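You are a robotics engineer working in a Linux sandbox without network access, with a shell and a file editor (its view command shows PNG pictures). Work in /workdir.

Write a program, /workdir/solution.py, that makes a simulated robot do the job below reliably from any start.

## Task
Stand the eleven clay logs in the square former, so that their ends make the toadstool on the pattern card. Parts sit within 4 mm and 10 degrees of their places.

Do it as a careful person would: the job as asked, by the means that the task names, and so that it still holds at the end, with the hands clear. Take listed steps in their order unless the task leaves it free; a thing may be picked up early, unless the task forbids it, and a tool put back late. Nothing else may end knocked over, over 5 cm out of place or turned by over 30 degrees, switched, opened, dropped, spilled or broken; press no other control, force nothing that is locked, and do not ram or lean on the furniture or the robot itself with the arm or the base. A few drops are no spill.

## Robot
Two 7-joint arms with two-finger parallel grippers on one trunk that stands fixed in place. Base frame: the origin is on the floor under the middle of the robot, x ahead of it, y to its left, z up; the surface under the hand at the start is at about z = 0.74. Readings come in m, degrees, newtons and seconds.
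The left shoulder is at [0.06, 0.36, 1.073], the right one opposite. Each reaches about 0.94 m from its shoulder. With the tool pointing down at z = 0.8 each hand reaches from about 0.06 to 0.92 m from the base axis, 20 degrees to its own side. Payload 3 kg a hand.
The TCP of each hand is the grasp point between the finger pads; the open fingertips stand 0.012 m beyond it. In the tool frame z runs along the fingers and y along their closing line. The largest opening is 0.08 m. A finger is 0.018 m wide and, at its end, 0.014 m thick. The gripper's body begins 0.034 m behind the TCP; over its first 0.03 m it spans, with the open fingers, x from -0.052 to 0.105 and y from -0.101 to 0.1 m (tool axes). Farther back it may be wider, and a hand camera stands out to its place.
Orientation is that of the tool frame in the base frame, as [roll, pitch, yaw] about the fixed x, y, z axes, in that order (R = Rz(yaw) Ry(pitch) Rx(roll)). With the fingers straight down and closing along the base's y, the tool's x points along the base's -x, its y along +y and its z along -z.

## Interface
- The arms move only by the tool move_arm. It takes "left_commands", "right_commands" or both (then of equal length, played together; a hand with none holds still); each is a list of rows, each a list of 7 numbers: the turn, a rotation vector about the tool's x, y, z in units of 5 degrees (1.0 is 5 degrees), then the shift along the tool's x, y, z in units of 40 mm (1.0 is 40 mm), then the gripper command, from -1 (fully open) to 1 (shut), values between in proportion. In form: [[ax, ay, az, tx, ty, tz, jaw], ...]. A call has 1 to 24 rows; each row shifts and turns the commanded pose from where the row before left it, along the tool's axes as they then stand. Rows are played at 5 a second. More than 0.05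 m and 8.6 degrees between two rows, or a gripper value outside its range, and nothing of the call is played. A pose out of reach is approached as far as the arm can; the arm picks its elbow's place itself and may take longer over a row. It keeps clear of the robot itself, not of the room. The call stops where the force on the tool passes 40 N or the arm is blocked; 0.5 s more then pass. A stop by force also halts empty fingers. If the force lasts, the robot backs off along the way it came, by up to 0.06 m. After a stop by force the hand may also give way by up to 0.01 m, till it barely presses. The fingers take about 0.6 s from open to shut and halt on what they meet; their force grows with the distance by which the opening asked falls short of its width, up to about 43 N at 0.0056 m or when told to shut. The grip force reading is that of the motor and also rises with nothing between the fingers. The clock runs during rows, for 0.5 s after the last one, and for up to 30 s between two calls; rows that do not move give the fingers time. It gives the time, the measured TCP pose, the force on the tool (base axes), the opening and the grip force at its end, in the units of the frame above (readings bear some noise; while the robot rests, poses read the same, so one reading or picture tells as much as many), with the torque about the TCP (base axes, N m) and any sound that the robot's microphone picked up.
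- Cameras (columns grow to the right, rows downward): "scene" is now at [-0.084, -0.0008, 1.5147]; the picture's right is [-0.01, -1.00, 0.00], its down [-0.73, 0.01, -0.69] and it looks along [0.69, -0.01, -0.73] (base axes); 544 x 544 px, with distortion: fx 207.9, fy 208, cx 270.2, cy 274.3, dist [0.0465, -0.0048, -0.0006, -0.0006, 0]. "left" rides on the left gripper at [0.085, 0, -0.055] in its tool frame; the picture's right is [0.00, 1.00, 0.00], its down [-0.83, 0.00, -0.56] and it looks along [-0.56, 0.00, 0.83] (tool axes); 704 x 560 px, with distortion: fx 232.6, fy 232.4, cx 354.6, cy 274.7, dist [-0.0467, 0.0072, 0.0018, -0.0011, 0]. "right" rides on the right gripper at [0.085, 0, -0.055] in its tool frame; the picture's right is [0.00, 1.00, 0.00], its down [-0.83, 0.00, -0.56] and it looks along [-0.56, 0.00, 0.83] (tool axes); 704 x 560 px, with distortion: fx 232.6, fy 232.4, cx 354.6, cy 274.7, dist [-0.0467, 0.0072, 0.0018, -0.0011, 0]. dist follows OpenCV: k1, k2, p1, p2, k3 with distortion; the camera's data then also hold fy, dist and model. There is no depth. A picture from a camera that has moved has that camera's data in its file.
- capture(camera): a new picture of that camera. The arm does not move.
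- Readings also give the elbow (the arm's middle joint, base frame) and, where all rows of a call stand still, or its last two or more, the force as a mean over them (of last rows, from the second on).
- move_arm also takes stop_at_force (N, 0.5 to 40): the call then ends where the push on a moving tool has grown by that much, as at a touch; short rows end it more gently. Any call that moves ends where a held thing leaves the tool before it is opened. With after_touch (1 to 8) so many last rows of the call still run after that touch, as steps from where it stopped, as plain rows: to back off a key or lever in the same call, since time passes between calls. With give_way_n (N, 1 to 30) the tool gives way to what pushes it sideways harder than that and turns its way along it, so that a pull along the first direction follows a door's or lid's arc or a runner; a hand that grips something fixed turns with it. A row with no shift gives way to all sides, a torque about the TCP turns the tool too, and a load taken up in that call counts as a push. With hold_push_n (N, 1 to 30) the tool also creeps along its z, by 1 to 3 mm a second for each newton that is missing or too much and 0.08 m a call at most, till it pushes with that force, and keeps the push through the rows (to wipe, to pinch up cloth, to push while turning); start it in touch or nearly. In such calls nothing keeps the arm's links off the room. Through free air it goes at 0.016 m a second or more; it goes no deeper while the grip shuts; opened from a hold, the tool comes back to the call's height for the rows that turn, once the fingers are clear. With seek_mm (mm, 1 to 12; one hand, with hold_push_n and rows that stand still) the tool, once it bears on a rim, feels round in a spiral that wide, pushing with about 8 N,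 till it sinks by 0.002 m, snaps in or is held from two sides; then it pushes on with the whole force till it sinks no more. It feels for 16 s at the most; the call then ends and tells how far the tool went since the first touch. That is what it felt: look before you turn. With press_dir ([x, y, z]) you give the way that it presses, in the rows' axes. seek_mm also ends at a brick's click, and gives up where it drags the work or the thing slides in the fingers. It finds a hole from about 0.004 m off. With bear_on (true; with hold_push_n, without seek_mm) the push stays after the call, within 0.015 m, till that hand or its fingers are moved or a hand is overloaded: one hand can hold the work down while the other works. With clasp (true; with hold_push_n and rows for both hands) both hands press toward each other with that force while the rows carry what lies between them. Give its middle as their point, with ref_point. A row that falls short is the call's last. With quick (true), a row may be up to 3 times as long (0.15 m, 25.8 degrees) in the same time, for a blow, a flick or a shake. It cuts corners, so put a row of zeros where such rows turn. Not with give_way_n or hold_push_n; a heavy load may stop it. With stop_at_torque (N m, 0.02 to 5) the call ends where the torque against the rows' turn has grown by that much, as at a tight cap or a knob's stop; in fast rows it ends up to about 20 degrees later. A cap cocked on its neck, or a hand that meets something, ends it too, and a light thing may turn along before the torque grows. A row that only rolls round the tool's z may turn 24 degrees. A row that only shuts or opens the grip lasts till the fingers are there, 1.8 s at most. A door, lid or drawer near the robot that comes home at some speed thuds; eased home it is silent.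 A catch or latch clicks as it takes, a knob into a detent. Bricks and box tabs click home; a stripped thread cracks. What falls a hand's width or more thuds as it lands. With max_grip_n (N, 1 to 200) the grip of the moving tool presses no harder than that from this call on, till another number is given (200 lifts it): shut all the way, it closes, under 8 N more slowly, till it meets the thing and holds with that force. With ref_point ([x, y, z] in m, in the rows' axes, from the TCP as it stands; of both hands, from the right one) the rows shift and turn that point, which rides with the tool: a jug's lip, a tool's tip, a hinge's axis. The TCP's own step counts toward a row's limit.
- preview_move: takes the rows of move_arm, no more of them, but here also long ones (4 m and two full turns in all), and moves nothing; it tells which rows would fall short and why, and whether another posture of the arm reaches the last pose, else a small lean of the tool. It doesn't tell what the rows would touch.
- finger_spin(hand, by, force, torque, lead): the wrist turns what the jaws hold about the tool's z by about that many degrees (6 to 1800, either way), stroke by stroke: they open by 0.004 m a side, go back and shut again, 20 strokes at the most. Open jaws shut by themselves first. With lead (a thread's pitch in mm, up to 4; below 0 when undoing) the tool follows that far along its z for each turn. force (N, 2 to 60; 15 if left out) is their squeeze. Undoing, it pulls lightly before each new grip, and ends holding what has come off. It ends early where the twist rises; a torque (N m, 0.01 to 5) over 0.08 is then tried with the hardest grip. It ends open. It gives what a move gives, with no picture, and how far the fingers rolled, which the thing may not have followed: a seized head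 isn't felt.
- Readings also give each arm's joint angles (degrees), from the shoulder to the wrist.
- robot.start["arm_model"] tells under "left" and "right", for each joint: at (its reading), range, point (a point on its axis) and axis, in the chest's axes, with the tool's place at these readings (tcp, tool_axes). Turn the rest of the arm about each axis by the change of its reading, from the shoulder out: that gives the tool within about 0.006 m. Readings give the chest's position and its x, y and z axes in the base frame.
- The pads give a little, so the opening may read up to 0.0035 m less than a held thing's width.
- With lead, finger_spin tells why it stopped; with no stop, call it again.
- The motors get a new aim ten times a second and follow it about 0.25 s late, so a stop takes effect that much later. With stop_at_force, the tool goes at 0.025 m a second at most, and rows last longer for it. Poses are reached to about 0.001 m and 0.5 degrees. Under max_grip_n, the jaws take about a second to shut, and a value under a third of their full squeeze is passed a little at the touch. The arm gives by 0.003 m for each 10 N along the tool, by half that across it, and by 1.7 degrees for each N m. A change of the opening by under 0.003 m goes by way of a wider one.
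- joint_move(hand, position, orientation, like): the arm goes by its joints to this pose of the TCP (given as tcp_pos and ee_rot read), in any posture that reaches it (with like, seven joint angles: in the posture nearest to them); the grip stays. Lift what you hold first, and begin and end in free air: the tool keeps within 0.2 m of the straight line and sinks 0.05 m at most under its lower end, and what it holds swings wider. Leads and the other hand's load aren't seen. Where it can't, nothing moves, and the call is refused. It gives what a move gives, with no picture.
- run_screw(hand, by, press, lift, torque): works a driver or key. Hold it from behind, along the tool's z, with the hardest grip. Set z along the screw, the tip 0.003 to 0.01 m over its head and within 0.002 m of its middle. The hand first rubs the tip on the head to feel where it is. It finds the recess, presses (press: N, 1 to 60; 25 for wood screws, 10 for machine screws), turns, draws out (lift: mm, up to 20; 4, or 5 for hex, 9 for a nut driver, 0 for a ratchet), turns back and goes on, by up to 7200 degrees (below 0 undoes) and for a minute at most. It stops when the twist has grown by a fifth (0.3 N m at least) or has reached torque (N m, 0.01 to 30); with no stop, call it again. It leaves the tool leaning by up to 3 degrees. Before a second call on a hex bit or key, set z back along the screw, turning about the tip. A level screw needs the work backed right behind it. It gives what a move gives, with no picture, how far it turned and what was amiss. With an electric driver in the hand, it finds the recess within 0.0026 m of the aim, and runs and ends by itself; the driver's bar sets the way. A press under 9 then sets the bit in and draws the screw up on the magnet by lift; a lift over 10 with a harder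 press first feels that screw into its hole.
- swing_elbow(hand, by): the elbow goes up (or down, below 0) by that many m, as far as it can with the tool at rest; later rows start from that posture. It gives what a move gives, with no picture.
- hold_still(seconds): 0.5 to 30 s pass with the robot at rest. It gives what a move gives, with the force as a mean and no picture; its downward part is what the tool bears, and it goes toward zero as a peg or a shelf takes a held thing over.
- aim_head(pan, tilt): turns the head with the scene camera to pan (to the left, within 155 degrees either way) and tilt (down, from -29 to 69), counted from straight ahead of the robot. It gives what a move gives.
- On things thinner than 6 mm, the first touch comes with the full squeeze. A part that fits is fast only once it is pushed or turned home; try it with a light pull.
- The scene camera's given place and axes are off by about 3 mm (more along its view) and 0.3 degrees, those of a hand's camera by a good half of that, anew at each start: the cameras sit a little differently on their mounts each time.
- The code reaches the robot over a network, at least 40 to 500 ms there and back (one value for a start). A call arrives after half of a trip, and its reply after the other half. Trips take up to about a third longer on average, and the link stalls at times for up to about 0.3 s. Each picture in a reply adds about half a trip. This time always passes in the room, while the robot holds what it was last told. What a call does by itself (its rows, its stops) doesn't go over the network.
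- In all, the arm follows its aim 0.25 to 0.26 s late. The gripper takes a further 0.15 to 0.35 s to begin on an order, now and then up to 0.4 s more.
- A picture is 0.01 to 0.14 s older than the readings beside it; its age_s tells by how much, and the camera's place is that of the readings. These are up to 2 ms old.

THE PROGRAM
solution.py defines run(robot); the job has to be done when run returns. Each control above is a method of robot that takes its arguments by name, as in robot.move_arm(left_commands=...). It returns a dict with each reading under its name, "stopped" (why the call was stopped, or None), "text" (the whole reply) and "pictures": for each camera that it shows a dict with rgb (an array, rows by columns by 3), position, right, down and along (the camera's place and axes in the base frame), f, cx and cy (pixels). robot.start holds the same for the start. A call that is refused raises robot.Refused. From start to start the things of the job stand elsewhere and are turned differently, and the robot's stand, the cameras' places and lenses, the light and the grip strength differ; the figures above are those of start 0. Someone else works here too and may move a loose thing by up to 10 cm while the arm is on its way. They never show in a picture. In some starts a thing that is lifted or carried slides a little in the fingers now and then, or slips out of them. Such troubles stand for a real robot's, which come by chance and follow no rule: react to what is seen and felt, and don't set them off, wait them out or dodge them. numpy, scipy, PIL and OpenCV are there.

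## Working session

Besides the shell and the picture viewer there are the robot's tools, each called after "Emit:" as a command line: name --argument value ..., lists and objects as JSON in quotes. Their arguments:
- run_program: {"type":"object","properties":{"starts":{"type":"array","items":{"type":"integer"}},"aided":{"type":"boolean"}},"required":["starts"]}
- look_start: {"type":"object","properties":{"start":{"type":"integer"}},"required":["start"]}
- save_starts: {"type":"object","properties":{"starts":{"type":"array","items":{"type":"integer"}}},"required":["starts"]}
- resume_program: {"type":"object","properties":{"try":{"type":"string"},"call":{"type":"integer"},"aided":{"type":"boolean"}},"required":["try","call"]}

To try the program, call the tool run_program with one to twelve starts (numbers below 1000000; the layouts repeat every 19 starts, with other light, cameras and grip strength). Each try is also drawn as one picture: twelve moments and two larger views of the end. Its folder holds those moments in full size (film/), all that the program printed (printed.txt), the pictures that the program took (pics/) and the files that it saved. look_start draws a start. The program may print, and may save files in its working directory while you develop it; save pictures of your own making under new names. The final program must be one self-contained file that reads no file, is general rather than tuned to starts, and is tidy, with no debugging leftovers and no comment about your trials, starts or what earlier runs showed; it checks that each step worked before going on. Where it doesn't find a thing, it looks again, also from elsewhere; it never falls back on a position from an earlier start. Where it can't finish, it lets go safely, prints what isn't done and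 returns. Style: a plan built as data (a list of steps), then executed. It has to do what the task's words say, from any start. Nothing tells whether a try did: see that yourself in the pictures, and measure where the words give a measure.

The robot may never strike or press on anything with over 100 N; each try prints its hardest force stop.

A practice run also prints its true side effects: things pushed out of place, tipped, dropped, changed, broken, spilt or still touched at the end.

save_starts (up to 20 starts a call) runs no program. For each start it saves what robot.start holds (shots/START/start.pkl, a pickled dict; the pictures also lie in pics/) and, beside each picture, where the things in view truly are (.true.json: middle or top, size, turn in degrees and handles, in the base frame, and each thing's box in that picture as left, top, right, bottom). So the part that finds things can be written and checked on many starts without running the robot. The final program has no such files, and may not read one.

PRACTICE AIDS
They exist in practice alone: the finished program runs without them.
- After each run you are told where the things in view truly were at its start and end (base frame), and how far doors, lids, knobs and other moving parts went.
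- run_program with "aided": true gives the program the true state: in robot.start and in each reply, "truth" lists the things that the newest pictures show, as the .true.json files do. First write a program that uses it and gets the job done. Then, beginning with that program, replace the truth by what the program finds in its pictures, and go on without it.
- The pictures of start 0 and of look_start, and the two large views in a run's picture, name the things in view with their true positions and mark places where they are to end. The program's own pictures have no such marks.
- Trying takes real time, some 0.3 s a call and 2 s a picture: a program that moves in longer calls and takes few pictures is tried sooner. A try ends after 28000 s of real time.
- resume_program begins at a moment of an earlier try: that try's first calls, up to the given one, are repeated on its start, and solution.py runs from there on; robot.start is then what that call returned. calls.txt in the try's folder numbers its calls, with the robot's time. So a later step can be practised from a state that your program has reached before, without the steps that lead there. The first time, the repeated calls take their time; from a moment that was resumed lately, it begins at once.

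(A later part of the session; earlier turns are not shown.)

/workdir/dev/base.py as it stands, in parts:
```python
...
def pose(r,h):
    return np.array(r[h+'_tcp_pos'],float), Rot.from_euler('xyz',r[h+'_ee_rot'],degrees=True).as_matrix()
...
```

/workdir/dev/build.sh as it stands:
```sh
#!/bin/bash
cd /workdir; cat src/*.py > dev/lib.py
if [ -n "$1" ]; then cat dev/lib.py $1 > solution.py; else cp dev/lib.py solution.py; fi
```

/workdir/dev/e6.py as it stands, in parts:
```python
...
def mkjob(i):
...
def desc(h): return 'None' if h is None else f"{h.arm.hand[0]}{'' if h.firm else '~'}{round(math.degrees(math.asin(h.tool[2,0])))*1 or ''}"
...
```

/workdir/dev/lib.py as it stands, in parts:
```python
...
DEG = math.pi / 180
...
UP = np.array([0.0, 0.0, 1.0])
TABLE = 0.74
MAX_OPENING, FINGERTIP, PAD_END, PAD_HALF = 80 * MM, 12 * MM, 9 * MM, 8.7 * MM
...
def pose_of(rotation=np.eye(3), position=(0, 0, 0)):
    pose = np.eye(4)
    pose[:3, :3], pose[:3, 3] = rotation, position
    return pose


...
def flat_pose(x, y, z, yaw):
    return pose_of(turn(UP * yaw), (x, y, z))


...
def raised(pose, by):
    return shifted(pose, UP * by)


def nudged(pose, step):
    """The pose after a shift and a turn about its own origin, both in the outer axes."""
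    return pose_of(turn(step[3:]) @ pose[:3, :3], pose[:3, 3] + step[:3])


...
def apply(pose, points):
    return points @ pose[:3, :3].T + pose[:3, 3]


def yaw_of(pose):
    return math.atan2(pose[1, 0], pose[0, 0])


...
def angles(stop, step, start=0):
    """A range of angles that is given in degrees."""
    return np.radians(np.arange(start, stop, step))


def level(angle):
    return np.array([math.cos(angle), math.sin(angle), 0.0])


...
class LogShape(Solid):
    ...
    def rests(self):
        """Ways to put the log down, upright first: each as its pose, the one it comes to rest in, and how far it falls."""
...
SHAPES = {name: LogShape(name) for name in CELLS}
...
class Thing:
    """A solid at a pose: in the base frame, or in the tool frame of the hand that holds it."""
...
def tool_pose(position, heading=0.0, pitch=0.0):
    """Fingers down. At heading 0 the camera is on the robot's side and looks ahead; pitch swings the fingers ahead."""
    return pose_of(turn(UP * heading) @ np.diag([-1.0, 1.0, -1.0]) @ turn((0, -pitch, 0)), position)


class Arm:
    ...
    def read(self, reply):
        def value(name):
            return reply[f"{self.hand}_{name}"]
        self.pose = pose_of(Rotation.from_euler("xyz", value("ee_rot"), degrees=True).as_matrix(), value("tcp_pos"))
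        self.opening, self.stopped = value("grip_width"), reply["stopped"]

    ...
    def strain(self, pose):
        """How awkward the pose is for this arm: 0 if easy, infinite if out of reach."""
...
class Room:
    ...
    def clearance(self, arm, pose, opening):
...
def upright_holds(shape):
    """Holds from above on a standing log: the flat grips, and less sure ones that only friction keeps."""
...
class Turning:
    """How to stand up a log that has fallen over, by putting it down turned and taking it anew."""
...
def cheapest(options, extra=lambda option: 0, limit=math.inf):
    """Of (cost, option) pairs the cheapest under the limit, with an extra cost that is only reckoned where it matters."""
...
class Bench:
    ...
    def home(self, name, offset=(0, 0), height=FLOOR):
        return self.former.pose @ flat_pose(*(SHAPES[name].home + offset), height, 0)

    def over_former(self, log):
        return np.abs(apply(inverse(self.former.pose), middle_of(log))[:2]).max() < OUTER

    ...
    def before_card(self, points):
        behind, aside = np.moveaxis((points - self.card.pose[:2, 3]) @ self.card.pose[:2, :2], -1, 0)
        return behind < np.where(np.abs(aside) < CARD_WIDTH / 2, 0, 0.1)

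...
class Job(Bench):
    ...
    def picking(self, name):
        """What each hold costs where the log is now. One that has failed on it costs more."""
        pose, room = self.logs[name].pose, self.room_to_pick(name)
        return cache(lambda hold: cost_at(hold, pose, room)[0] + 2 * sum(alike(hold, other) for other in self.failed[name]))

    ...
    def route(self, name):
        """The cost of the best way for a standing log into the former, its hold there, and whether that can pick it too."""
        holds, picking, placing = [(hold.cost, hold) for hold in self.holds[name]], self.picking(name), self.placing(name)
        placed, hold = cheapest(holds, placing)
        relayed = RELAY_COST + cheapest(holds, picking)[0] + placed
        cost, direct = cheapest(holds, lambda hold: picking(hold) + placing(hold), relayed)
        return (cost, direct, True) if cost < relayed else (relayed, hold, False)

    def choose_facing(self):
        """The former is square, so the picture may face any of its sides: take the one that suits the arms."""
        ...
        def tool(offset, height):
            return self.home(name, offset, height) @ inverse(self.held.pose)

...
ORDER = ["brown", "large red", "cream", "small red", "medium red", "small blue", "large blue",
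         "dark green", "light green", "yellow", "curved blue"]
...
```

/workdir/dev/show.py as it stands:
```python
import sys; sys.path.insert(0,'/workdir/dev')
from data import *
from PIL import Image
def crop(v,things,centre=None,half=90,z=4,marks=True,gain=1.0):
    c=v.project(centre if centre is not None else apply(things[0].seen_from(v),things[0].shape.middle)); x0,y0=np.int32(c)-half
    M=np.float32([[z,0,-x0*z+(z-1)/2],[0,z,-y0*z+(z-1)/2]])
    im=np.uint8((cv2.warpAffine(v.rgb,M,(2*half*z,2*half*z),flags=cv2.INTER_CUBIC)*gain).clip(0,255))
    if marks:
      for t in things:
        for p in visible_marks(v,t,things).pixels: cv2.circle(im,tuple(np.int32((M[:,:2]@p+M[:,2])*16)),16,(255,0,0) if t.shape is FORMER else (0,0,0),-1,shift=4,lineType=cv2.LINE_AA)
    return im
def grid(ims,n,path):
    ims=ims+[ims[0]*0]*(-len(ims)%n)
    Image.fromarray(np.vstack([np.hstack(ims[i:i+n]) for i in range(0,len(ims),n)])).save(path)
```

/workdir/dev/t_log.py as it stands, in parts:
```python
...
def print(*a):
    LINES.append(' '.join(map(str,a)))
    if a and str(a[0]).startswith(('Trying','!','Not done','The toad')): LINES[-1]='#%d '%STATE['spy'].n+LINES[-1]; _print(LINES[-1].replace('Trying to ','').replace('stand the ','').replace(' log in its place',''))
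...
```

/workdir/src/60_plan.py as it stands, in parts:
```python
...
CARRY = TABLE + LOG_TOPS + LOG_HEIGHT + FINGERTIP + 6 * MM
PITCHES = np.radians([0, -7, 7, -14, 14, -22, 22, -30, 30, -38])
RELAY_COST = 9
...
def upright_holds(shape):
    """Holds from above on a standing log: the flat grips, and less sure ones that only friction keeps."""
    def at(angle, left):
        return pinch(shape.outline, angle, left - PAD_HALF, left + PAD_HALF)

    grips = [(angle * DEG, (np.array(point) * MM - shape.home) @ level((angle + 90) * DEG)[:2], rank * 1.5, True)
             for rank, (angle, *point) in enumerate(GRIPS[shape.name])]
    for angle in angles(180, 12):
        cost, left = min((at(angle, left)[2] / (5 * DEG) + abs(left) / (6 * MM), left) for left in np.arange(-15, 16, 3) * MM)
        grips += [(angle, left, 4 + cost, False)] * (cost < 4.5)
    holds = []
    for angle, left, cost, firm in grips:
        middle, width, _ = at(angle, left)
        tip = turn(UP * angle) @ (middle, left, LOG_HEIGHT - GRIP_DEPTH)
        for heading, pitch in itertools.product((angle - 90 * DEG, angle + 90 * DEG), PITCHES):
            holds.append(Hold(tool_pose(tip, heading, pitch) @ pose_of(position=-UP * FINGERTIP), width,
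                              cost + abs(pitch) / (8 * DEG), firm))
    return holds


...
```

```bash
cd /workdir && cat dev/t_log.py dev/e6.py dev/final.py dev/replay.py dev/data.py
```

```text
# ------------- development logging
import pickle, time, traceback, sys
LOG=[]; STATE={}; LINES=[]; _print=print
def print(*a):
    LINES.append(' '.join(map(str,a)))
    if a and str(a[0]).startswith(('Trying','!','Not done','The toad')): LINES[-1]='#%d '%STATE['spy'].n+LINES[-1]; _print(LINES[-1].replace('Trying to ','').replace('stand the ','').replace(' log in its place',''))
def _true(t):
    if 'former' in t['name']: return flat_pose(*t['centre'][:2],TABLE,t['yaw']*DEG)
    s=SHAPES[t['name'][:-9]]; mid=(s.outline.max(0)+s.outline.min(0))/2
    return flat_pose(*t['centre'][:2],t['centre'][2]-0.02,t['yaw']*DEG)@flat_pose(-mid[0],-mid[1],0,0)
def _d(a,b,per=360):
    s,r=difference(a,b); s=s@a[:3,:3]; r=r@a[:3,:3]; r[2]=wrap(r[2],per*DEG)
    return '(%.1f %.1f %.1f|%.1f %.1f %.1f)'%(*(s*1e3),*(r/DEG))
class Spy:
    def __init__(s,robot): s.r=robot; s.start=robot.start; s.Refused=robot.Refused; s.n=0; s.truth={}
    def move_arm(s,**k):
        s.n+=1; r=s.r.move_arm(**k); h='left' if 'left_commands' in k else 'right'
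        LOG.append(('move',s.n,h,r[h+'_tcp_pos'],r[h+'_ee_rot'],r[h+'_grip_width'],r[h+'_wrist_force'],r[h+'_torque'],r['stopped'],r['time'],r[h+'_joint angles']))
        snd=[l for l in r['text'].split('\n') if 'sound' in l or 'thud' in l]
        if r['stopped'] or snd: print('   #%d'%s.n,'STOP',str(r['stopped']).replace('the force on the tool changed by as much as was asked; the commanded pose now lies on the row\'s line, as far along as the tool got','touch'),r[h+'_tcp_pos'],r[h+'_wrist_force'],snd)
        return r
    def capture(s,**k):
        s.n+=1; r=s.r.capture(**k); s.truth={t['name'].replace(' clay log',''):t for t in r.get('truth',[])}; return r
    def preview_move(s,**k):
        s.n+=1; r=s.r.preview_move(**k); print('   #%d preview'%s.n,len(list(k.values())[0]),r['text'][:400]); return r
def _wrap(cls,name,after=None,before=None):
    f=getattr(cls,name)
    def g(self,*a,**k):
        if before: before(self,*a,**k)
        r=f(self,*a,**k)
        if after: after(self,r,*a,**k)
        return r
    setattr(cls,name,g)
def _cmp(name,pose,per=360):
    t=STATE['spy'].truth.get(name)
    if not t: return ''
    if t['tilt']>8: return 'centre %s tilt %d vs %.0f'%(np.round((apply(pose,SHAPES[name].middle)-t['centre'])*1e3,1),t['tilt'],lean_of(pose)/DEG)
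    return _d(_true(t),pose,per)+(' tilt%d'%t['tilt'] if t['tilt'] else '')
def _look(arm,view):
    job=STATE['job']; spy=STATE['spy']
    LOG.append(('look',spy.n,arm.hand,arm.pose,arm.opening,arm.mount.pose,arm.mount.stated,spy.truth,job.former and job.former.pose,job.held and (job.held.shape.name,job.held.pose),{n:l.pose for n,l in job.logs.items()},sys._getframe(2).f_code.co_name))
N=lambda:'#%d'%STATE['spy'].n
_wrap(Arm,'look',_look)
_wrap(Job,'__init__',lambda job,r,*a: STATE.update(job=job))
_wrap(Job,'survey',lambda job,r,*a,**k: (LOG.append(('room',job.card.pose,job.furniture)),print(N(),'survey',[np.round(a.mount.pose[:3,3]*1e3,1).tolist() for a in job.arms],round(job.former.score,2),{n:round(float(l.score),2) for n,l in job.logs.items() if l.score<0.7},list(job.lost))))
def _pick0(job,name,shift):
    h=shift.hold; T=job.logs[name].pose@h.tool
    print(N(),'pick',name,h.arm.hand,'firm' if h.firm else 'rough','cost %.1f pitch %.0f roll %.0f'%(h.cost,math.asin(T[2,0])/DEG,math.asin(T[2,1])/DEG),'w %.1f'%(h.width*1e3),'closing',np.round(h.tool[:3,1],2),'put lean %.0f'%(lean_of(shift.put)/DEG),'put pitch %.0f'%(math.asin((shift.put@h.tool)[2,0])/DEG))
_wrap(Job,'pick',before=_pick0,after=lambda job,r,name,shift: print('   width %.1f'%(shift.hold.arm.opening*1e3),_d(inverse(shift.hold.tool),job.held.pose)))
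_wrap(Job,'measure',lambda job,r,log,views,closely: (closely or r.score<0.5 or len(views)>1 and job.over_former(r)) and print('  ',N(),'measure',log.shape.name,len(views),'%.2f'%r.score,'err',_cmp(log.shape.name,r.pose),('at '+_d(job.home(log.shape.name),r.pose)) if job.over_former(r) else ''))
_wrap(Job,'forget',before=lambda job,name: print('  ',N(),'forget',name,sys._getframe(2).f_code.co_name))
def _id0(job,*a): STATE['lost']=set(job.lost); STATE['t']=time.process_time()
_wrap(Job,'identify',lambda job,r,colour,spot,views: print(N(),'identify',colour,np.round(spot,3),len(views),r,'%.0fs'%(time.process_time()-STATE['t']),*['%s %.2f %s'%(n,job.logs[n].score,_cmp(n,job.logs[n].pose)) for n in STATE['lost']-set(job.lost)]),_id0)
_wrap(Job,'press_home',before=lambda job,name: print('! press',name,_d(job.home(name),job.logs[name].pose)))
def _held0(job,view,*a): STATE['h0']=job.held.pose
_wrap(Job,'check_held',lambda job,r,view,*a: print('  ',N(),'held %.2f'%job.held.score,'' if r else 'SWUNG','change',_d(STATE['h0'],job.held.pose),'err',_cmp(job.held.shape.name,view.tool@job.held.pose),'at',_d(job.home(job.held.shape.name),view.tool@job.held.pose)),_held0)
_wrap(Job,'check_former',lambda job,r,views: print('      former %.2f'%job.former.score,_cmp('square cane former',job.former.pose,90)))
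def _after_set(job,r):
    T=STATE['spy'].truth
    print('      true:',*['%s %s%s'%(n[:7],_d(job.home(n),_true(T[n])).replace('.0','').replace(' 0 0','').replace('|0 0',''),'T%d'%T[n]['tilt'] if T[n]['tilt'] else '') for n,l in {**job.logs,**job.lost}.items() if job.over_former(l) and n in T])
_wrap(Job,'set_in',_after_set)
_run=run
def run(robot):
    spy=STATE['spy']=Spy(robot)
    try: _run(spy)
    except Exception: traceback.print_exc(file=sys.stdout)
    finally:
        pickle.dump(LOG,open('log.pkl','wb')); open('log.txt','w').write('\n'.join(LINES)+'\n')
import sys,time,types; sys.path.insert(0,'dev')
from data import *
import os
def mkjob(i):
    job=Job(types.SimpleNamespace(start=pickle.load(open(f'/workdir/shots/{i}/start.pkl','rb')))); f=f'/workdir/dev/room{i}.pkl'
    if not os.path.exists(f):
        V,T,G=survey(i); E=Evidence(V,WORKSPACE,4*MM)
        card=Thing(CARD,E.search(card_probes(),angles(13,2,-12))[0][1][0]); block=Thing(BLOCK,E.search(block_probes(),angles(180,10))[0][1][0]); fit([card,block],V,(),(12,8,5,3))
        if block.score<0.25: block.pose=flat_pose(0.672,-0.485,TABLE,0)
        pickle.dump((card.pose,block.pose,{n:t.pose for n,t in G.items()}),open(f,'wb'))
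    c,b,G=pickle.load(open(f,'rb')); job.card=Thing(CARD,c); job.block=Thing(BLOCK,b)
    job.furniture=furniture(job.card,job.block)
    job.former=Thing(FORMER,G.pop('square cane former')); job.logs={n:Thing(SHAPES[n],p) for n,p in G.items()}
    return job
def desc(h): return 'None' if h is None else f"{h.arm.hand[0]}{'' if h.firm else '~'}{round(math.degrees(math.asin(h.tool[2,0])))*1 or ''}"
if __name__=='__main__':
  for i in range(int(sys.argv[1]),19,2):
    job=mkjob(i); t0=time.time(); job.choose_facing(); t1=time.time(); out=[]
    for n in ORDER:
        c,h,d=job.route(n); s=f"{c:.0f}:{desc(h)}"+('' if d else 'R')
        if i<2: s+=str(np.round(job.entry(SHAPES[n],5*MM)*1e3))
        out.append(s); job.logs[n]=Thing(SHAPES[n],job.home(n))
    print(i,round(yaw_of(job.former.pose)/DEG)+90,*out,round(t1-t0),'s',flush=True)
import sys; sys.path.insert(0,'/workdir/dev')
from replay import *
def errs(T):
    F=tpose(T['square cane former']); best=None
    for k in range(4):
        G=F@flat_pose(0,0,0,k*math.pi/2); E={n:dd(G@flat_pose(*SHAPES[n].home,FLOOR,0),tpose(T[n])) for n in SHAPES if n in T}
        c=sum(min(np.linalg.norm(e[:3]),20) for e in E.values())
        if best is None or c<best[0]: best=(c,E)
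    return best[1]
if __name__=='__main__':
  A=[]
  for pat in sys.argv[1:]:
   for d in sorted(glob.glob(f'/workdir/runs/{pat}*')):
    if not os.path.exists(d+'/log.pkl'): continue
    L=pickle.load(open(d+'/log.pkl','rb')); T={}; slides=[]; prev=None
    for e in L:
        if e[0]!='look': continue
        T.update(e[7])
        if e[9] and e[9][0] in e[7] and (prev is None or prev!=e[9][0]):
            s=(e[3]@e[9][1])[2,3]-tpose(e[7][e[9][0]])[2,3]
            if s>0.002: slides.append('%d:%s %.1f'%(e[1],e[9][0],s*1e3))
        prev=e[9] and e[9][0]
    if not T: continue
    E=errs(T); w=sorted(E,key=lambda n:-np.linalg.norm(E[n][:3]))[:2]; r=max(E,key=lambda n:abs(E[n][5]))
    print(d.split('/')[-1],len(E),*['%s %.1f'%(n,np.linalg.norm(E[n][:3])) for n in w],'|',r,'%.0f deg'%E[r][5],'slides',slides)
    if len(E)==11 and np.linalg.norm(E[w[0]][:3])<8: A.append([E[n] for n in SHAPES])
  A=np.array(A)
  if len(A)>6:
    for i,n in enumerate(SHAPES): print('%12s'%n,A[:,i][:,[0,1,5]].mean(0),A[:,i][:,[0,1,5]].std(0),'max %.1f'%np.linalg.norm(A[:,i,:2],axis=1).max())
import sys,json,os; sys.path.insert(0,'/workdir/dev')
from show import *
import functools
@functools.cache
def load(run):
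    d=glob.glob(f'/workdir/runs/{run}')[0]; L=pickle.load(open(d+'/log.pkl','rb')); return d,L
def look(run,n):
    d,L=load(run); e=[e for e in L if e[0]=='look' and e[1]==n][0]
    return mk(d,e)
def mk(d,e):
    _,n,hand,pose,opening,mount,stated,truth,former,held,logs,tag=e
    files=[f[:-4] for f in sorted(glob.glob(d+'/pics/*.png')) if '/000_' not in f and 'scene' not in f]; f=files[[q[1] for q in load(d.split('/')[-1])[1] if q[0]=='look'].index(n)]; pic=json.load(open(f+'.json')); pic['rgb']=np.array(Image.open(f+'.png').convert('RGB'))
    m=Mount(stated); m.pose=mount
    v=View(pic,pose,m,opening); v.truth=truth; v.tag=tag; v.n=n
    v.former=None if former is None else Thing(FORMER,former); v.held=held and Thing(SHAPES[held[0]],held[1],True); v.logs={n:Thing(SHAPES[n],p) for n,p in logs.items()}
    v.things=[t for t in (v.former,v.held,*v.logs.values()) if t]
    return v
def full(v,things=(),z=2,gain=1.2):
    im=np.uint8((cv2.resize(v.rgb,None,fx=z,fy=z,interpolation=cv2.INTER_CUBIC)*gain).clip(0,255))
    for t in things:
        for p in visible_marks(v,t,things).pixels: cv2.circle(im,tuple(np.int32(((p+.5)*z-.5)*16)),12,(255,0,255),-1,shift=4,lineType=cv2.LINE_AA)
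    return im[:int(470*z)]
def tpose(t):
    if 'former' in t['name']: return flat_pose(*t['centre'][:2],TABLE,t['yaw']*DEG)
    s=SHAPES[t['name'][:-9]]; mid=(s.outline.max(0)+s.outline.min(0))/2
    return flat_pose(*t['centre'][:2],t['centre'][2]-0.02,t['yaw']*DEG)@flat_pose(-mid[0],-mid[1],0,0)
def dd(a,b,per=360):
    s,r=difference(a,b); s=s@a[:3,:3]; r=r@a[:3,:3]; r[2]=wrap(r[2],per*DEG)
    return np.r_[s*1e3,r/DEG]
def looks(pat,keep=lambda e:True):
    for d in sorted(glob.glob(f'/workdir/runs/{pat}')):
        if not os.path.exists(d+'/log.pkl'): continue
        d,L=load(d.split('/')[-1])
        for e in L:
            if e[0]=='look' and keep(e): v=mk(d,e); v.run=d.split('/')[-1]; yield v
np.set_printoptions(precision=2,suppress=True,linewidth=200)
import sys,pickle,glob; sys.path.insert(0,'/workdir/dev')
from lib import *
np.set_printoptions(suppress=True,linewidth=200)
FILES=sorted(glob.glob('/workdir/runs/00[78]*/views.pkl'),key=lambda f:int(f.split('start')[1].split('/')[0]))
def true_thing(t):
    if 'former' in t['name']: return Thing(FORMER,flat_pose(*t['centre'][:2],TABLE,t['yaw']*DEG))
    s=SHAPES[t['name'][:-9]]; mid=(s.outline.max(0)+s.outline.min(0))/2
    return Thing(s,flat_pose(*t['centre'][:2],TABLE,t['yaw']*DEG)@flat_pose(-mid[0],-mid[1],0,0))
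def survey(i):
    D=[d for d in pickle.load(open(FILES[i],'rb')) if d[0]=='survey']
    M={d[1]:Mount(d[5]) for d in D}
    V=[View(d[2],d[4],M[d[1]],d[3]) for d in D]
    T={t['name']:t for d in D for t in d[6]}
    return V,T,{n.replace(' clay log',''):true_thing(t) for n,t in T.items() if 'log' in n or 'former' in n}
```

```bash
cd /workdir && export OMP_NUM_THREADS=1 && python - <<'E'
import re
p='src/60_plan.py'; s=open(p).read()
s=s.replace("        grips += [(angle, left, 4 + cost, False)] * (cost < 4.5)\n","        if cost < 4.5:\n            grips.append((angle, left, 4 + cost, False))\n")
open(p,'w').write(s)
E
dev/build.sh dev/t_log.py; (time python dev/e6.py 0 > /tmp/e60.txt 2>&1 &  python dev/e6.py 1 > /tmp/e61.txt 2>&1; wait); cat /tmp/e60.txt /tmp/e61.txt
```

```text
0 -20 0:l[0. 0.] 0:l[0. 4.] 0:r[-0. -4.] 1:r[-5.  5.] 1:r7[7. 4.] 0:l[-5. -3.] 0:l[ 4. -3.] 0:r[-0. -4.] 0:r[ 3. -4.] 2:l-7[-5.  5.] 1:l[6. 3.] 1 s
2 -17 0:l 0:l 0:l 0:l 0:r 2:r 0:r 0:r 0:r 2:l-7 0:r 1 s
4 -2 0:r 1:r 0:r 2:r-7 0:r 0:r 1:r-7 1:r 1:l 2:l-7 0:r 1 s
6 159 0:r 5:r-30 0:r 3:r-14 0:r 0:l 6:r30 0:r 0:r 0:l 0:r 7 s
8 -31 0:l 0:l 0:l 0:l 3:r-14 0:l 2:l7 1:l 0:l 3:l7 0:l 1 s
10 11 0:r 0:l 0:r 2:l-7 0:l 2:r7 2:r 0:r 0:l 0:l 0:r 2 s
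12 13 0:r 0:r 0:r 1:r 0:r 0:r 0:r 0:r 0:r 0:r 0:r 1 s
14 35 1:l 1:r 1:r 0:r 1:r-7 0:r 1:r 0:r 2:l 0:r 1:r-7 1 s
16 -23 11:rR 0:r 2:l-7 0:r 0:r 0:r 0:r 17:rR 1:r 0:r 3:r7 3 s
18 5 9:rR 0:r 11:rR 0:r 0:r 6:r-22 0:r 3:r14 0:r 0:r 0:r 4 s
1 62 1:r[0. 0.] 1:l[0. 4.] 1:r[-0. -4.] 0:r[-5.  5.] 3:r[7. 4.] 2:l[-5. -3.] 2:r[ 4. -3.] 1:r[-0. -4.] 0:r[ 3. -4.] 0:r[-5.  5.] 0:r[6. 3.] 2 s
3 22 0:l 0:l 1:r 0:l 0:r 0:l 0:r 0:l 0:l 14:lR 0:r 6 s
5 270 0:l 1:l 1:l-7 0:l 0:l 0:l 4:r-22 0:l 2:l-14 1:l 0:l 2 s
7 200 0:l 0:l 1:l-7 1:l 0:l 1:l-7 3:r-14 2:l-14 1:l 0:l 0:l 2 s
9 -24 0:l 0:l 4:l-7 0:l 1:l 11:lR 2:r7 2:l 0:l 2:l-14 2:r14 7 s
11 23 0:l 0:l 0:l 0:l 0:l 3:l-22 0:l 0:l 15:rR 0:l 0:r 4 s
13 -26 0:r 0:r 0:r 1:r 0:r 1:l 0:r 0:r 1:l 2:l-14 0:r 1 s
15 -20 4:l-22 4:r14 2:r 1:l 4:r-7 0:l 21:lR 0:l 0:l 1:l-7 1:r-7 5 s
17 11 0:l 1:l-7 0:r 0:l 0:r 0:l 0:r 1:r 1:l 0:l 0:l 0 s
real	1m4.433s
user	1m1.958s
sys	0m1.124s
```

```bash
cd /workdir && export OMP_NUM_THREADS=1 && cat > dev/e15.py <<'E'
import sys; sys.path.insert(0,'dev')
from e6 import *
job=mkjob(12)
for n,s in SHAPES.items():
    t0=time.time(); T=Turning(s,job.arms); t1=time.time()
    ends=sorted({e for _,e,_ in s.rests[1:]})
    print(n,len(T.holds),'holds',len(s.rests),'rests %.1fs'%(t1-t0))
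    for e in ends:
        chain=[]; r=e
        for _ in range(6):
            c=T.efforts[:,r]+T.onward; i=c.argmin()
            if c[i]==math.inf: chain.append('NONE'); break
            h=T.holds[i]; p=T.best_put[i]; a=s.rests[r][0]@h.tool; b=s.rests[p][0]@h.tool
            chain.append('%s w%.0f c%.1f lean %.0f->%.0f roll %.0f->%.0f fall %.1f => %d'%('ends' if abs(h.tool[2,1])>0.9 else 'across',h.width*1e3,h.cost,math.acos(-a[2,2])/DEG,math.acos(-b[2,2])/DEG,math.asin(a[2,1])/DEG,math.asin(b[2,1])/DEG,s.rests[p][2]*1e3,s.rests[p][1]))
            r=s.rests[p][1]
            if r==0: break
        print('   rest',e,'h %.1f'%(apply(s.rests[e][0],s.corners)[:,2].max()*1e3),'basin',sum(q[1]==e for q in s.rests),'%.1f'%(T.efforts[:,e]+T.onward).min(),' | '.join(chain))
E
python dev/e15.py
```

```text
yellow 3122 holds 63 rests 1.2s
   rest 1 h 40.0 basin 1 28.0 across w35 c0.6 lean 58->32 roll -0->-3 fall 3.1 => 32 | across w4 c6.4 lean 35->58 roll -15->0 fall 0.0 => 0
   rest 17 h 25.0 basin 19 12.4 across w4 c5.8 lean 35->58 roll 15->0 fall 0.0 => 0
   rest 32 h 24.6 basin 19 13.0 across w4 c6.4 lean 35->58 roll -15->0 fall 0.0 => 0
   rest 55 h 17.9 basin 23 28.0 ends w40 c1.0 lean 35->40 roll -0->-0 fall 11.3 => 17 | across w4 c5.8 lean 35->58 roll 15->0 fall 0.0 => 0
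curved blue 3148 holds 63 rests 1.2s
   rest 1 h 40.0 basin 1 28.0 across w35 c0.6 lean 58->32 roll 0->3 fall 3.1 => 2 | across w4 c6.4 lean 35->58 roll 15->0 fall 0.0 => 0
   rest 2 h 24.6 basin 19 13.0 across w4 c6.4 lean 35->58 roll 15->0 fall 0.0 => 0
   rest 17 h 25.0 basin 19 12.4 across w4 c5.8 lean 35->58 roll -15->0 fall 0.0 => 0
   rest 40 h 17.9 basin 23 27.8 ends w40 c0.9 lean 35->40 roll 0->0 fall 11.3 => 17 | across w4 c5.8 lean 35->58 roll -15->0 fall 0.0 => 0
large red 7100 holds 66 rests 2.7s
   rest 1 h 40.0 basin 1 18.2 across w37 c0.3 lean 58->32 roll -0->-0 fall 0.0 => 50 | across w37 c0.3 lean 32->58 roll 0->0 fall 0.0 => 0
   rest 18 h 28.0 basin 24 5.2 across w37 c0.9 lean 32->58 roll 0->0 fall 0.0 => 0
   rest 36 h 36.2 basin 14 6.8 across w30 c1.7 lean 32->58 roll -6->0 fall 0.0 => 0
   rest 50 h 28.0 basin 11 4.6 across w37 c0.3 lean 32->58 roll 0->0 fall 0.0 => 0
   rest 61 h 32.3 basin 15 8.6 across w35 c4.3 lean 52->38 roll -2->0 fall 0.0 => 0
small red 3692 holds 65 rests 1.3s
   rest 1 h 40.0 basin 1 29.5 across w18 c0.8 lean 58->32 roll -0->-0 fall 4.5 => 50 | across w15 c9.9 lean 32->58 roll 0->0 fall 0.0 => 0
   rest 4 h 19.4 basin 21 27.0 ends w40 c0.9 lean 39->24 roll -0->-0 fall 3.4 => 50 | across w15 c9.9 lean 32->58 roll 0->0 fall 0.0 => 0
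   rest 26 h 18.5 basin 12 30.4 ends w40 c1.9 lean 35->52 roll -0->-0 fall 5.7 => 50 | across w15 c9.9 lean 32->58 roll 0->0 fall 0.0 => 0
   rest 30 h 17.8 basin 13 27.7 ends w40 c0.9 lean 35->32 roll 0->0 fall 5.7 => 50 | across w15 c9.9 lean 32->58 roll 0->0 fall 0.0 => 0
   rest 50 h 22.5 basin 17 14.2 across w15 c9.9 lean 32->58 roll 0->0 fall 0.0 => 0
medium red 4468 holds 65 rests 1.6s
   rest 1 h 40.0 basin 1 23.4 across w25 c0.5 lean 58->32 roll 0->-0 fall 2.8 => 11 | across w25 c4.5 lean 32->58 roll 0->0 fall 0.0 => 0
   rest 11 h 24.7 basin 23 8.9 across w25 c4.5 lean 32->58 roll 0->0 fall 0.0 => 0
   rest 30 h 25.0 basin 19 21.7 ends w40 c0.5 lean 32->30 roll 0->0 fall 5.7 => 11 | across w25 c4.5 lean 32->58 roll 0->0 fall 0.0 => 0
   rest 50 h 22.7 basin 21 15.4 across w23 c11.1 lean 32->58 roll 0->0 fall 0.0 => 0
brown 3222 holds 64 rests 1.2s
   rest 1 h 40.0 basin 1 18.2 across w64 c0.2 lean 58->32 roll -0->-0 fall 0.0 => 48 | across w64 c0.2 lean 32->58 roll 0->0 fall 0.0 => 0
   rest 17 h 11.0 basin 27 25.8 ends w40 c1.5 lean 30->60 roll -0->-0 fall 25.0 => 48 | across w64 c0.2 lean 32->58 roll 0->0 fall 0.0 => 0
   rest 48 h 11.0 basin 35 4.6 across w64 c0.2 lean 32->58 roll 0->0 fall 0.0 => 0
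small blue 5672 holds 64 rests 2.1s
   rest 1 h 40.0 basin 1 18.2 across w26 c0.3 lean 58->32 roll -0->-0 fall 0.0 => 48 | across w26 c0.3 lean 32->58 roll 0->0 fall 0.0 => 0
   rest 14 h 26.3 basin 18 10.3 across w24 c4.7 lean 33->58 roll -9->0 fall 0.0 => 0
   rest 33 h 25.9 basin 18 12.3 across w22 c5.7 lean 35->58 roll 15->0 fall 0.0 => 0
   rest 48 h 28.7 basin 13 4.6 across w26 c0.3 lean 32->58 roll 0->0 fall 0.0 => 0
   rest 60 h 28.2 basin 13 8.3 across w26 c2.5 lean 39->52 roll 12->0 fall 0.0 => 0
cream 3712 holds 64 rests 1.7s
   rest 1 h 40.0 basin 1 18.2 across w21 c0.2 lean 58->32 roll 0->-0 fall 0.0 => 18 | across w21 c0.2 lean 32->58 roll 0->0 fall 0.0 => 0
   rest 3 h 20.7 basin 15 5.3 across w17 c0.6 lean 32->58 roll 3->0 fall 0.0 => 0
   rest 18 h 17.0 basin 13 4.6 across w21 c0.2 lean 32->58 roll 0->0 fall 0.0 => 0
   rest 30 h 19.7 basin 16 11.3 across w18 c6.5 lean 32->58 roll -3->0 fall 0.0 => 0
   rest 49 h 17.0 basin 18 9.8 across w19 c5.4 lean 32->58 roll 0->0 fall 0.0 => 0
large blue 5560 holds 64 rests 2.0s
   rest 1 h 40.0 basin 1 18.2 across w29 c0.3 lean 58->32 roll -0->-0 fall 0.0 => 49 | across w29 c0.3 lean 32->58 roll 0->0 fall 0.0 => 0
   rest 2 h 29.0 basin 16 10.1 across w26 c5.3 lean 32->58 roll -3->0 fall 0.0 => 0
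   rest 21 h 26.7 basin 19 10.7 across w29 c5.6 lean 52->38 roll -7->0 fall 0.0 => 0
   rest 34 h 29.6 basin 11 5.7 across w29 c0.9 lean 32->58 roll 3->0 fall 0.0 => 0
   rest 49 h 28.8 basin 16 4.6 across w29 c0.3 lean 32->58 roll 0->0 fall 0.0 => 0
dark green 3244 holds 63 rests 1.2s
   rest 1 h 40.0 basin 1 18.2 across w12 c0.3 lean 58->32 roll -0->-0 fall 0.0 => 32 | across w12 c0.3 lean 32->58 roll 0->0 fall 0.0 => 0
   rest 17 h 12.0 basin 25 19.1 ends w40 c1.7 lean 30->54 roll -0->-0 fall 0.5 => 32 | across w12 c0.3 lean 32->58 roll 0->0 fall 0.0 => 0
   rest 32 h 46.5 basin 5 4.6 across w12 c0.3 lean 32->58 roll 0->0 fall 0.0 => 0
   rest 47 h 12.0 basin 31 4.6 across w47 c0.2 lean 32->58 roll 0->0 fall 0.0 => 0
light green 2886 holds 63 rests 1.1s
   rest 1 h 40.0 basin 1 18.2 across w32 c0.2 lean 58->32 roll 0->-0 fall 0.0 => 17 | across w32 c0.2 lean 32->58 roll 0->0 fall 0.0 => 0
   rest 2 h 31.5 basin 8 4.6 across w12 c0.3 lean 32->58 roll 0->0 fall 0.0 => 0
   rest 17 h 12.0 basin 29 4.6 across w32 c0.2 lean 32->58 roll 0->0 fall 0.0 => 0
   rest 48 h 12.0 basin 24 18.2 ends w40 c1.4 lean 40->38 roll 0->0 fall 0.9 => 2 | across w12 c0.3 lean 32->58 roll 0->0 fall 0.0 => 0
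```

```bash
cd /workdir && export OMP_NUM_THREADS=1 && cat dev/moved.py; python dev/moved.py 011 012 013 014 2>&1 | tail; cat > dev/e16.py <<'E'
import sys; sys.path.insert(0,'dev')
from e6 import *
rng=np.random.default_rng(int(sys.argv[1])); bad=0; tot=0
for i in range(int(sys.argv[1]),19,2):
    job=mkjob(i); job.choose_facing(); base=dict(job.logs); out=[]
    for k in range(12):
        j=rng.integers(11); n=ORDER[j]; job.logs=dict(base)
        for m in ORDER[:j]: job.logs[m]=Thing(SHAPES[m],job.home(m))
        room=job.room(without=n)
        for _ in range(200):
            p=nudged(base[n].pose,np.r_[level(rng.uniform(0,7))*rng.uniform(0.05,0.1),0,0,rng.uniform(-.5,.5)])
            pts=apply(p,SHAPES[n].skin)
            low=room.points[room.points[:,2]<TABLE+0.05]
            if np.linalg.norm(low[:,None,:2]-pts[None,::5,:2],axis=2).min()>0.008 and not job.over_former(Thing(SHAPES[n],p)) and job.before_card(p[:2,3]): break
        job.logs[n]=Thing(SHAPES[n],p); t0=time.time()
        c,h,d=job.route(n); tot+=1
        s=f"{c:.0f}:{desc(h)}"+('' if d else 'R')
        if c==math.inf: bad+=1; s+=f'[{n} {np.round(p[:2,3],3)}]'
        out.append(s)
    print(i,*out,flush=True)
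print(bad,tot)
E
(python dev/e16.py 0 > /tmp/e60.txt 2>&1 &  python dev/e16.py 1 > /tmp/e61.txt 2>&1; wait); cat /tmp/e60.txt /tmp/e61.txt
```

```text
import sys; sys.path.insert(0,'/workdir/dev')
from replay import *
for d in sorted(glob.glob(f'/workdir/runs/{sys.argv[1]}*')):
    if not os.path.exists(d+'/log.pkl'): continue
    L=pickle.load(open(d+'/log.pkl','rb')); last={}; held=None; out=[]; was=set()
    for e in L:
        if e[0]!='look': continue
        if e[9]: was.add(e[9][0])
        for n,t in e[7].items():
            if (n in SHAPES or 'former' in n) and n in last and n not in was and np.linalg.norm(np.subtract(t['centre'],last[n][1]['centre']))>0.006: out.append((n,last[n][0],e[1],last[n][1]['centre'],t['centre'],last[n][1]['yaw'],t['yaw']))
            last[n]=(e[1],t)
    print(d[-7:],out)
start12 []
0 2:l-7 0:r 1:r 0:r 0:l 4:l-14 0:l 0:r 0:r 2:r 0:l 1:l
2 0:l inf:lR[yellow [0.91 0.16]] 0:r 0:l 0:r 0:l 18:lR 0:l 2:r 0:r inf:lR[yellow [0.926 0.176]] 2:l
4 0:r 16:rR 1:r 0:r 2:l 1:r 3:l14 0:r 0:r 0:r 16:rR 0:r
6 2:r-7 0:l 0:r 0:r 0:r 0:r 0:r 0:r 0:r 0:r 0:r 0:r
8 1:l 1:l 0:l 1:l 9:r38 0:l 1:l 1:l 0:l 0:l 0:l 0:l
10 0:l 0:r 0:l 0:l 0:r 0:l 1:r7 0:l 2:l 0:l 0:r 0:l
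12 0:r 0:r 1:r 0:r 1:l 0:r 0:r 0:r 0:r 1:l 0:r 0:r
14 13:rR 1:l 0:r 1:r 2:r-7 0:r 17:rR 0:r 1:r 0:r 0:r 16:rR
16 0:r 7:r22 14:rR 2:l-7 0:r 0:r 2:l-14 2:l-7 16:rR 2:l-7 10:rR 1:r
18 0:r 1:r 0:r 0:r 0:r 1:r 15:rR 0:r 12:rR 1:r 0:r 0:r
2 120
1 2:l 2:l 1:r 0:r 1:l 0:r 0:r 0:r 17:rR 3:l 13:rR 2:r
3 0:r 0:l 0:l 0:l 13:lR 0:l 0:l 0:l 0:l 0:r 0:l 0:l
5 0:l 0:r 0:l 1:l 2:l 1:l 0:l 0:l 0:l 0:l 0:l 0:l
7 0:l 1:l-7 2:l-14 1:l-7 2:l-14 1:l-7 0:l 1:l 0:l 1:l7 1:l 2:r14
9 0:l 0:l 0:l 0:l 0:l 1:l 2:r14 3:r-22 1:l 1:l 0:l 6:r14
11 0:r 0:r 0:l 1:l 0:r 0:l 3:l22 0:l 1:r 0:l 0:l 15:rR
13 2:r 2:l-14 0:r 1:l 0:l 2:r 1:l 3:l-22 1:r 0:r 0:r 0:r
15 0:l 1:r-7 1:r7 0:l 6:l22 0:l 0:l 0:l 0:l 3:r14 inf:lR[large blue [0.911 0.03 ]] 0:l
17 0:l 0:r 2:l7 0:r 0:r 2:l-7 0:l 0:l 2:r14 0:r 0:r 0:l
1 108
```

```bash
cd /workdir && export OMP_NUM_THREADS=1 && cat > dev/e17.py <<'E'
import sys; sys.path.insert(0,'dev')
from e6 import *
for i,n,xy in ((2,'yellow',(0.91,0.16)),(2,'yellow',(0.926,0.176)),(15,'large blue',(0.911,0.03)),(6,'large blue',(0.849,-0.358))):
    job=mkjob(i); print(i,n,xy,'card',job.card.pose[:2,3].round(3),round(yaw_of(job.card.pose)/DEG),'was',job.logs[n].pose[:2,3].round(3))
    out=[]
    for yaw in angles(180,15):
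        job.logs[n]=Thing(SHAPES[n],flat_pose(*xy,TABLE,yaw))
        c,h=cheapest([(h.cost,h) for h in job.holds[n]],job.picking(n)); out.append(f'{c:.0f}:{desc(h)}')
    print(*out)
for n,s in SHAPES.items():
    H=upright_holds(s); print(n,sorted({(round(math.atan2(h.tool[1,1],h.tool[0,1])/DEG)%180) for h in H}))
E
python dev/e17.py
```

```text
2 yellow (0.91, 0.16) card [ 0.835 -0.078] 1 was [0.83  0.199]
inf:None inf:None inf:None inf:None inf:None inf:None inf:None inf:None inf:None inf:None inf:None inf:None
2 yellow (0.926, 0.176) card [ 0.835 -0.078] 1 was [0.83  0.199]
inf:None inf:None inf:None inf:None inf:None inf:None inf:None inf:None inf:None inf:None inf:None inf:None
15 large blue (0.911, 0.03) card [0.942 0.005] 0 was [ 0.883 -0.027]
inf:None inf:None inf:None inf:None inf:None inf:None inf:None inf:None inf:None inf:None inf:None inf:None
6 large blue (0.849, -0.358) card [ 0.89  -0.055] 0 was [ 0.761 -0.361]
4:r7 2:r-14 3:r-22 7:r~ 6:r~ 1:r 3:r 1:r 3:r7 6:r~ 2:r 7:r~
yellow [0, 12, 36, 48, 60, 84, 96, 108, 120, 135, 144, 168]
curved blue [0, 12, 36, 45, 60, 72, 84, 96, 120, 132, 144, 168]
large red [0, 12, 24, 36, 48, 60, 72, 84, 90, 96, 108, 120, 132, 144, 152, 156, 168]
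small red [0, 12, 36, 48, 60, 72, 84, 90, 96, 108, 120, 132, 144, 155, 156, 168]
medium red [0, 12, 24, 36, 45, 48, 60, 72, 84, 90, 96, 108, 120, 132, 144, 152, 156, 168]
brown [0, 12, 84, 90, 96, 168]
small blue [0, 12, 24, 36, 48, 60, 66, 72, 84, 96, 108, 120, 132, 144, 168]
cream [0, 12, 24, 36, 48, 60, 84, 90, 96, 108, 120, 132, 144, 156, 162, 168]
large blue [0, 36, 48, 60, 96, 108, 112, 120, 132, 144, 156, 168]
dark green [0, 12, 24, 90, 144, 168]
light green [0, 12, 24, 36, 90, 96, 132, 144, 156, 168]
```

```bash
cd /workdir && export OMP_NUM_THREADS=1 && cat > dev/e18.py <<'E'
import sys; sys.path.insert(0,'dev')
from e6 import *
for i,n,xy in ((2,'yellow',(0.91,0.16)),(15,'large blue',(0.911,0.03)),(15,'large blue',(0.883,-0.027))):
    job=mkjob(i); print(i,n,xy,'block',job.block.pose[:2,3].round(3)); room=job.room(without=n)
    for arm in job.arms:
      h0=math.atan2(xy[1]-arm.shoulder[1],xy[0]-arm.shoulder[0])
      for hd,ps in ((h0,(14,22,30,38,46)),(h0+math.pi,(-14,-22,-30,-38,-46,-54))):
        print(arm.hand,round(hd/DEG),*['%d:%.1f/%.0f'%(p,max(arm.strain(T),arm.strain(raised(T,0.07))),room.clearance(arm,T,0.04)*1e3) for p in ps for T in [tool_pose((*xy,TABLE+0.033),hd,p*DEG)@pose_of(position=-UP*FINGERTIP)]])
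xs=[]
for i in range(19):
    job=mkjob(i); P=np.array([l.pose[:2,3] for l in job.logs.values()]); print(i,'card',job.card.pose[:2,3].round(2),'x',P[:,0].min().round(2),P[:,0].max().round(2),'y',P[:,1].min().round(2),P[:,1].max().round(2),'former',job.former.pose[:2,3].round(2),'block',job.block.pose[:2,3].round(2))
E
python dev/e18.py
```

```text
2 yellow (0.91, 0.16) block [ 0.671 -0.439]
left -13 14:inf/-33 22:inf/-25 30:1.3/-22 38:0.6/-17 46:0.2/-13
left 167 -14:inf/-33 -22:inf/-25 -30:1.3/-22 -38:0.6/-17 -46:0.2/-13 -54:0.3/-13
right 31 14:inf/-35 22:inf/-38 30:inf/-39 38:inf/-38 46:inf/-37
right 211 -14:inf/-35 -22:inf/-38 -30:inf/-39 -38:inf/-38 -46:inf/-37 -54:inf/-39
15 large blue (0.911, 0.03) block [ 0.772 -0.387]
left -21 14:inf/10 22:inf/15 30:inf/5 38:inf/-7 46:inf/-18
left 159 -14:inf/5 -22:inf/15 -30:inf/16 -38:inf/18 -46:inf/10 -54:inf/-1
right 25 14:inf/8 22:inf/12 30:inf/8 38:inf/1 46:inf/-2
right 205 -14:inf/4 -22:inf/12 -30:inf/13 -38:inf/20 -46:inf/19 -54:inf/-11
15 large blue (0.883, -0.027) block [ 0.772 -0.387]
left -25 14:inf/23 22:inf/18 30:inf/5 38:inf/-7 46:inf/-19
left 155 -14:inf/18 -22:inf/21 -30:inf/16 -38:inf/10 -46:inf/6 -54:inf/2
right 22 14:inf/19 22:inf/11 30:inf/1 38:1.5/-11 46:1.2/-23
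right 202 -14:inf/19 -22:inf/18 -30:inf/12 -38:1.5/5 -46:1.2/-0 -54:1.2/-9
0 card [ 0.81 -0.05] x 0.48 0.82 y -0.28 0.22 former [0.71 0.01] block [ 0.67 -0.38]
1 card [ 0.83 -0.01] x 0.54 0.79 y -0.28 0.23 former [ 0.58 -0.19] block [ 0.67 -0.39]
2 card [ 0.83 -0.08] x 0.43 0.83 y -0.21 0.2 former [0.71 0.02] block [ 0.67 -0.44]
3 card [0.83 0.01] x 0.58 0.78 y -0.1 0.22 former [0.43 0.  ] block [ 0.67 -0.33]
4 card [ 0.81 -0.11] x 0.47 0.78 y -0.37 0.15 former [ 0.7 -0.1] block [ 0.67 -0.48]
5 card [0.88 0.05] x 0.52 0.84 y -0.11 0.27 former [0.72 0.04] block [ 0.72 -0.33]
6 card [ 0.89 -0.05] x 0.53 0.84 y -0.36 0.11 former [ 0.69 -0.02] block [ 0.72 -0.44]
7 card [0.88 0.12] x 0.54 0.81 y -0.08 0.35 former [0.76 0.04] block [ 0.72 -0.29]
8 card [0.83 0.05] x 0.43 0.76 y -0.18 0.3 former [0.7  0.16] block [ 0.67 -0.33]
9 card [ 0.83 -0.  ] x 0.46 0.78 y -0.27 0.18 former [0.74 0.1 ] block [ 0.67 -0.38]
10 card [0.81 0.06] x 0.42 0.8 y -0.27 0.22 former [ 0.64 -0.01] block [ 0.67 -0.39]
11 card [0.88 0.03] x 0.48 0.83 y -0.12 0.29 former [ 0.69 -0.  ] block [ 0.72 -0.34]
12 card [ 0.83 -0.15] x 0.48 0.74 y -0.36 0.05 former [ 0.63 -0.08] block [0.8  0.24]
13 card [ 0.82 -0.16] x 0.45 0.75 y -0.3 0.13 former [ 0.7  -0.09] block [ 0.67 -0.48]
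14 card [ 0.88 -0.06] x 0.64 0.83 y -0.25 0.15 former [ 0.53 -0.19] block [ 0.72 -0.43]
15 card [0.94 0.  ] x 0.55 0.88 y -0.29 0.24 former [0.75 0.05] block [ 0.77 -0.39]
16 card [ 0.89 -0.07] x 0.52 0.85 y -0.37 0.15 former [ 0.74 -0.12] block [ 0.72 -0.48]
17 card [ 0.87 -0.06] x 0.46 0.81 y -0.15 0.22 former [0.57 0.  ] block [ 0.72 -0.44]
18 card [ 0.88 -0.14] x 0.52 0.84 y -0.14 0.19 former [ 0.76 -0.26] block [ 0.72 -0.43]
```

```bash
cd /workdir && sed -i 's/PITCHES = np.radians(\[0, -7, 7, -14, 14, -22, 22, -30, 30, -38\])/PITCHES = np.radians([0, -7, 7, -14, 14, -22, 22, -30, 30, -38, -45])/' src/60_plan.py && dev/build.sh dev/t_log.py
```

```text
(no output)
```

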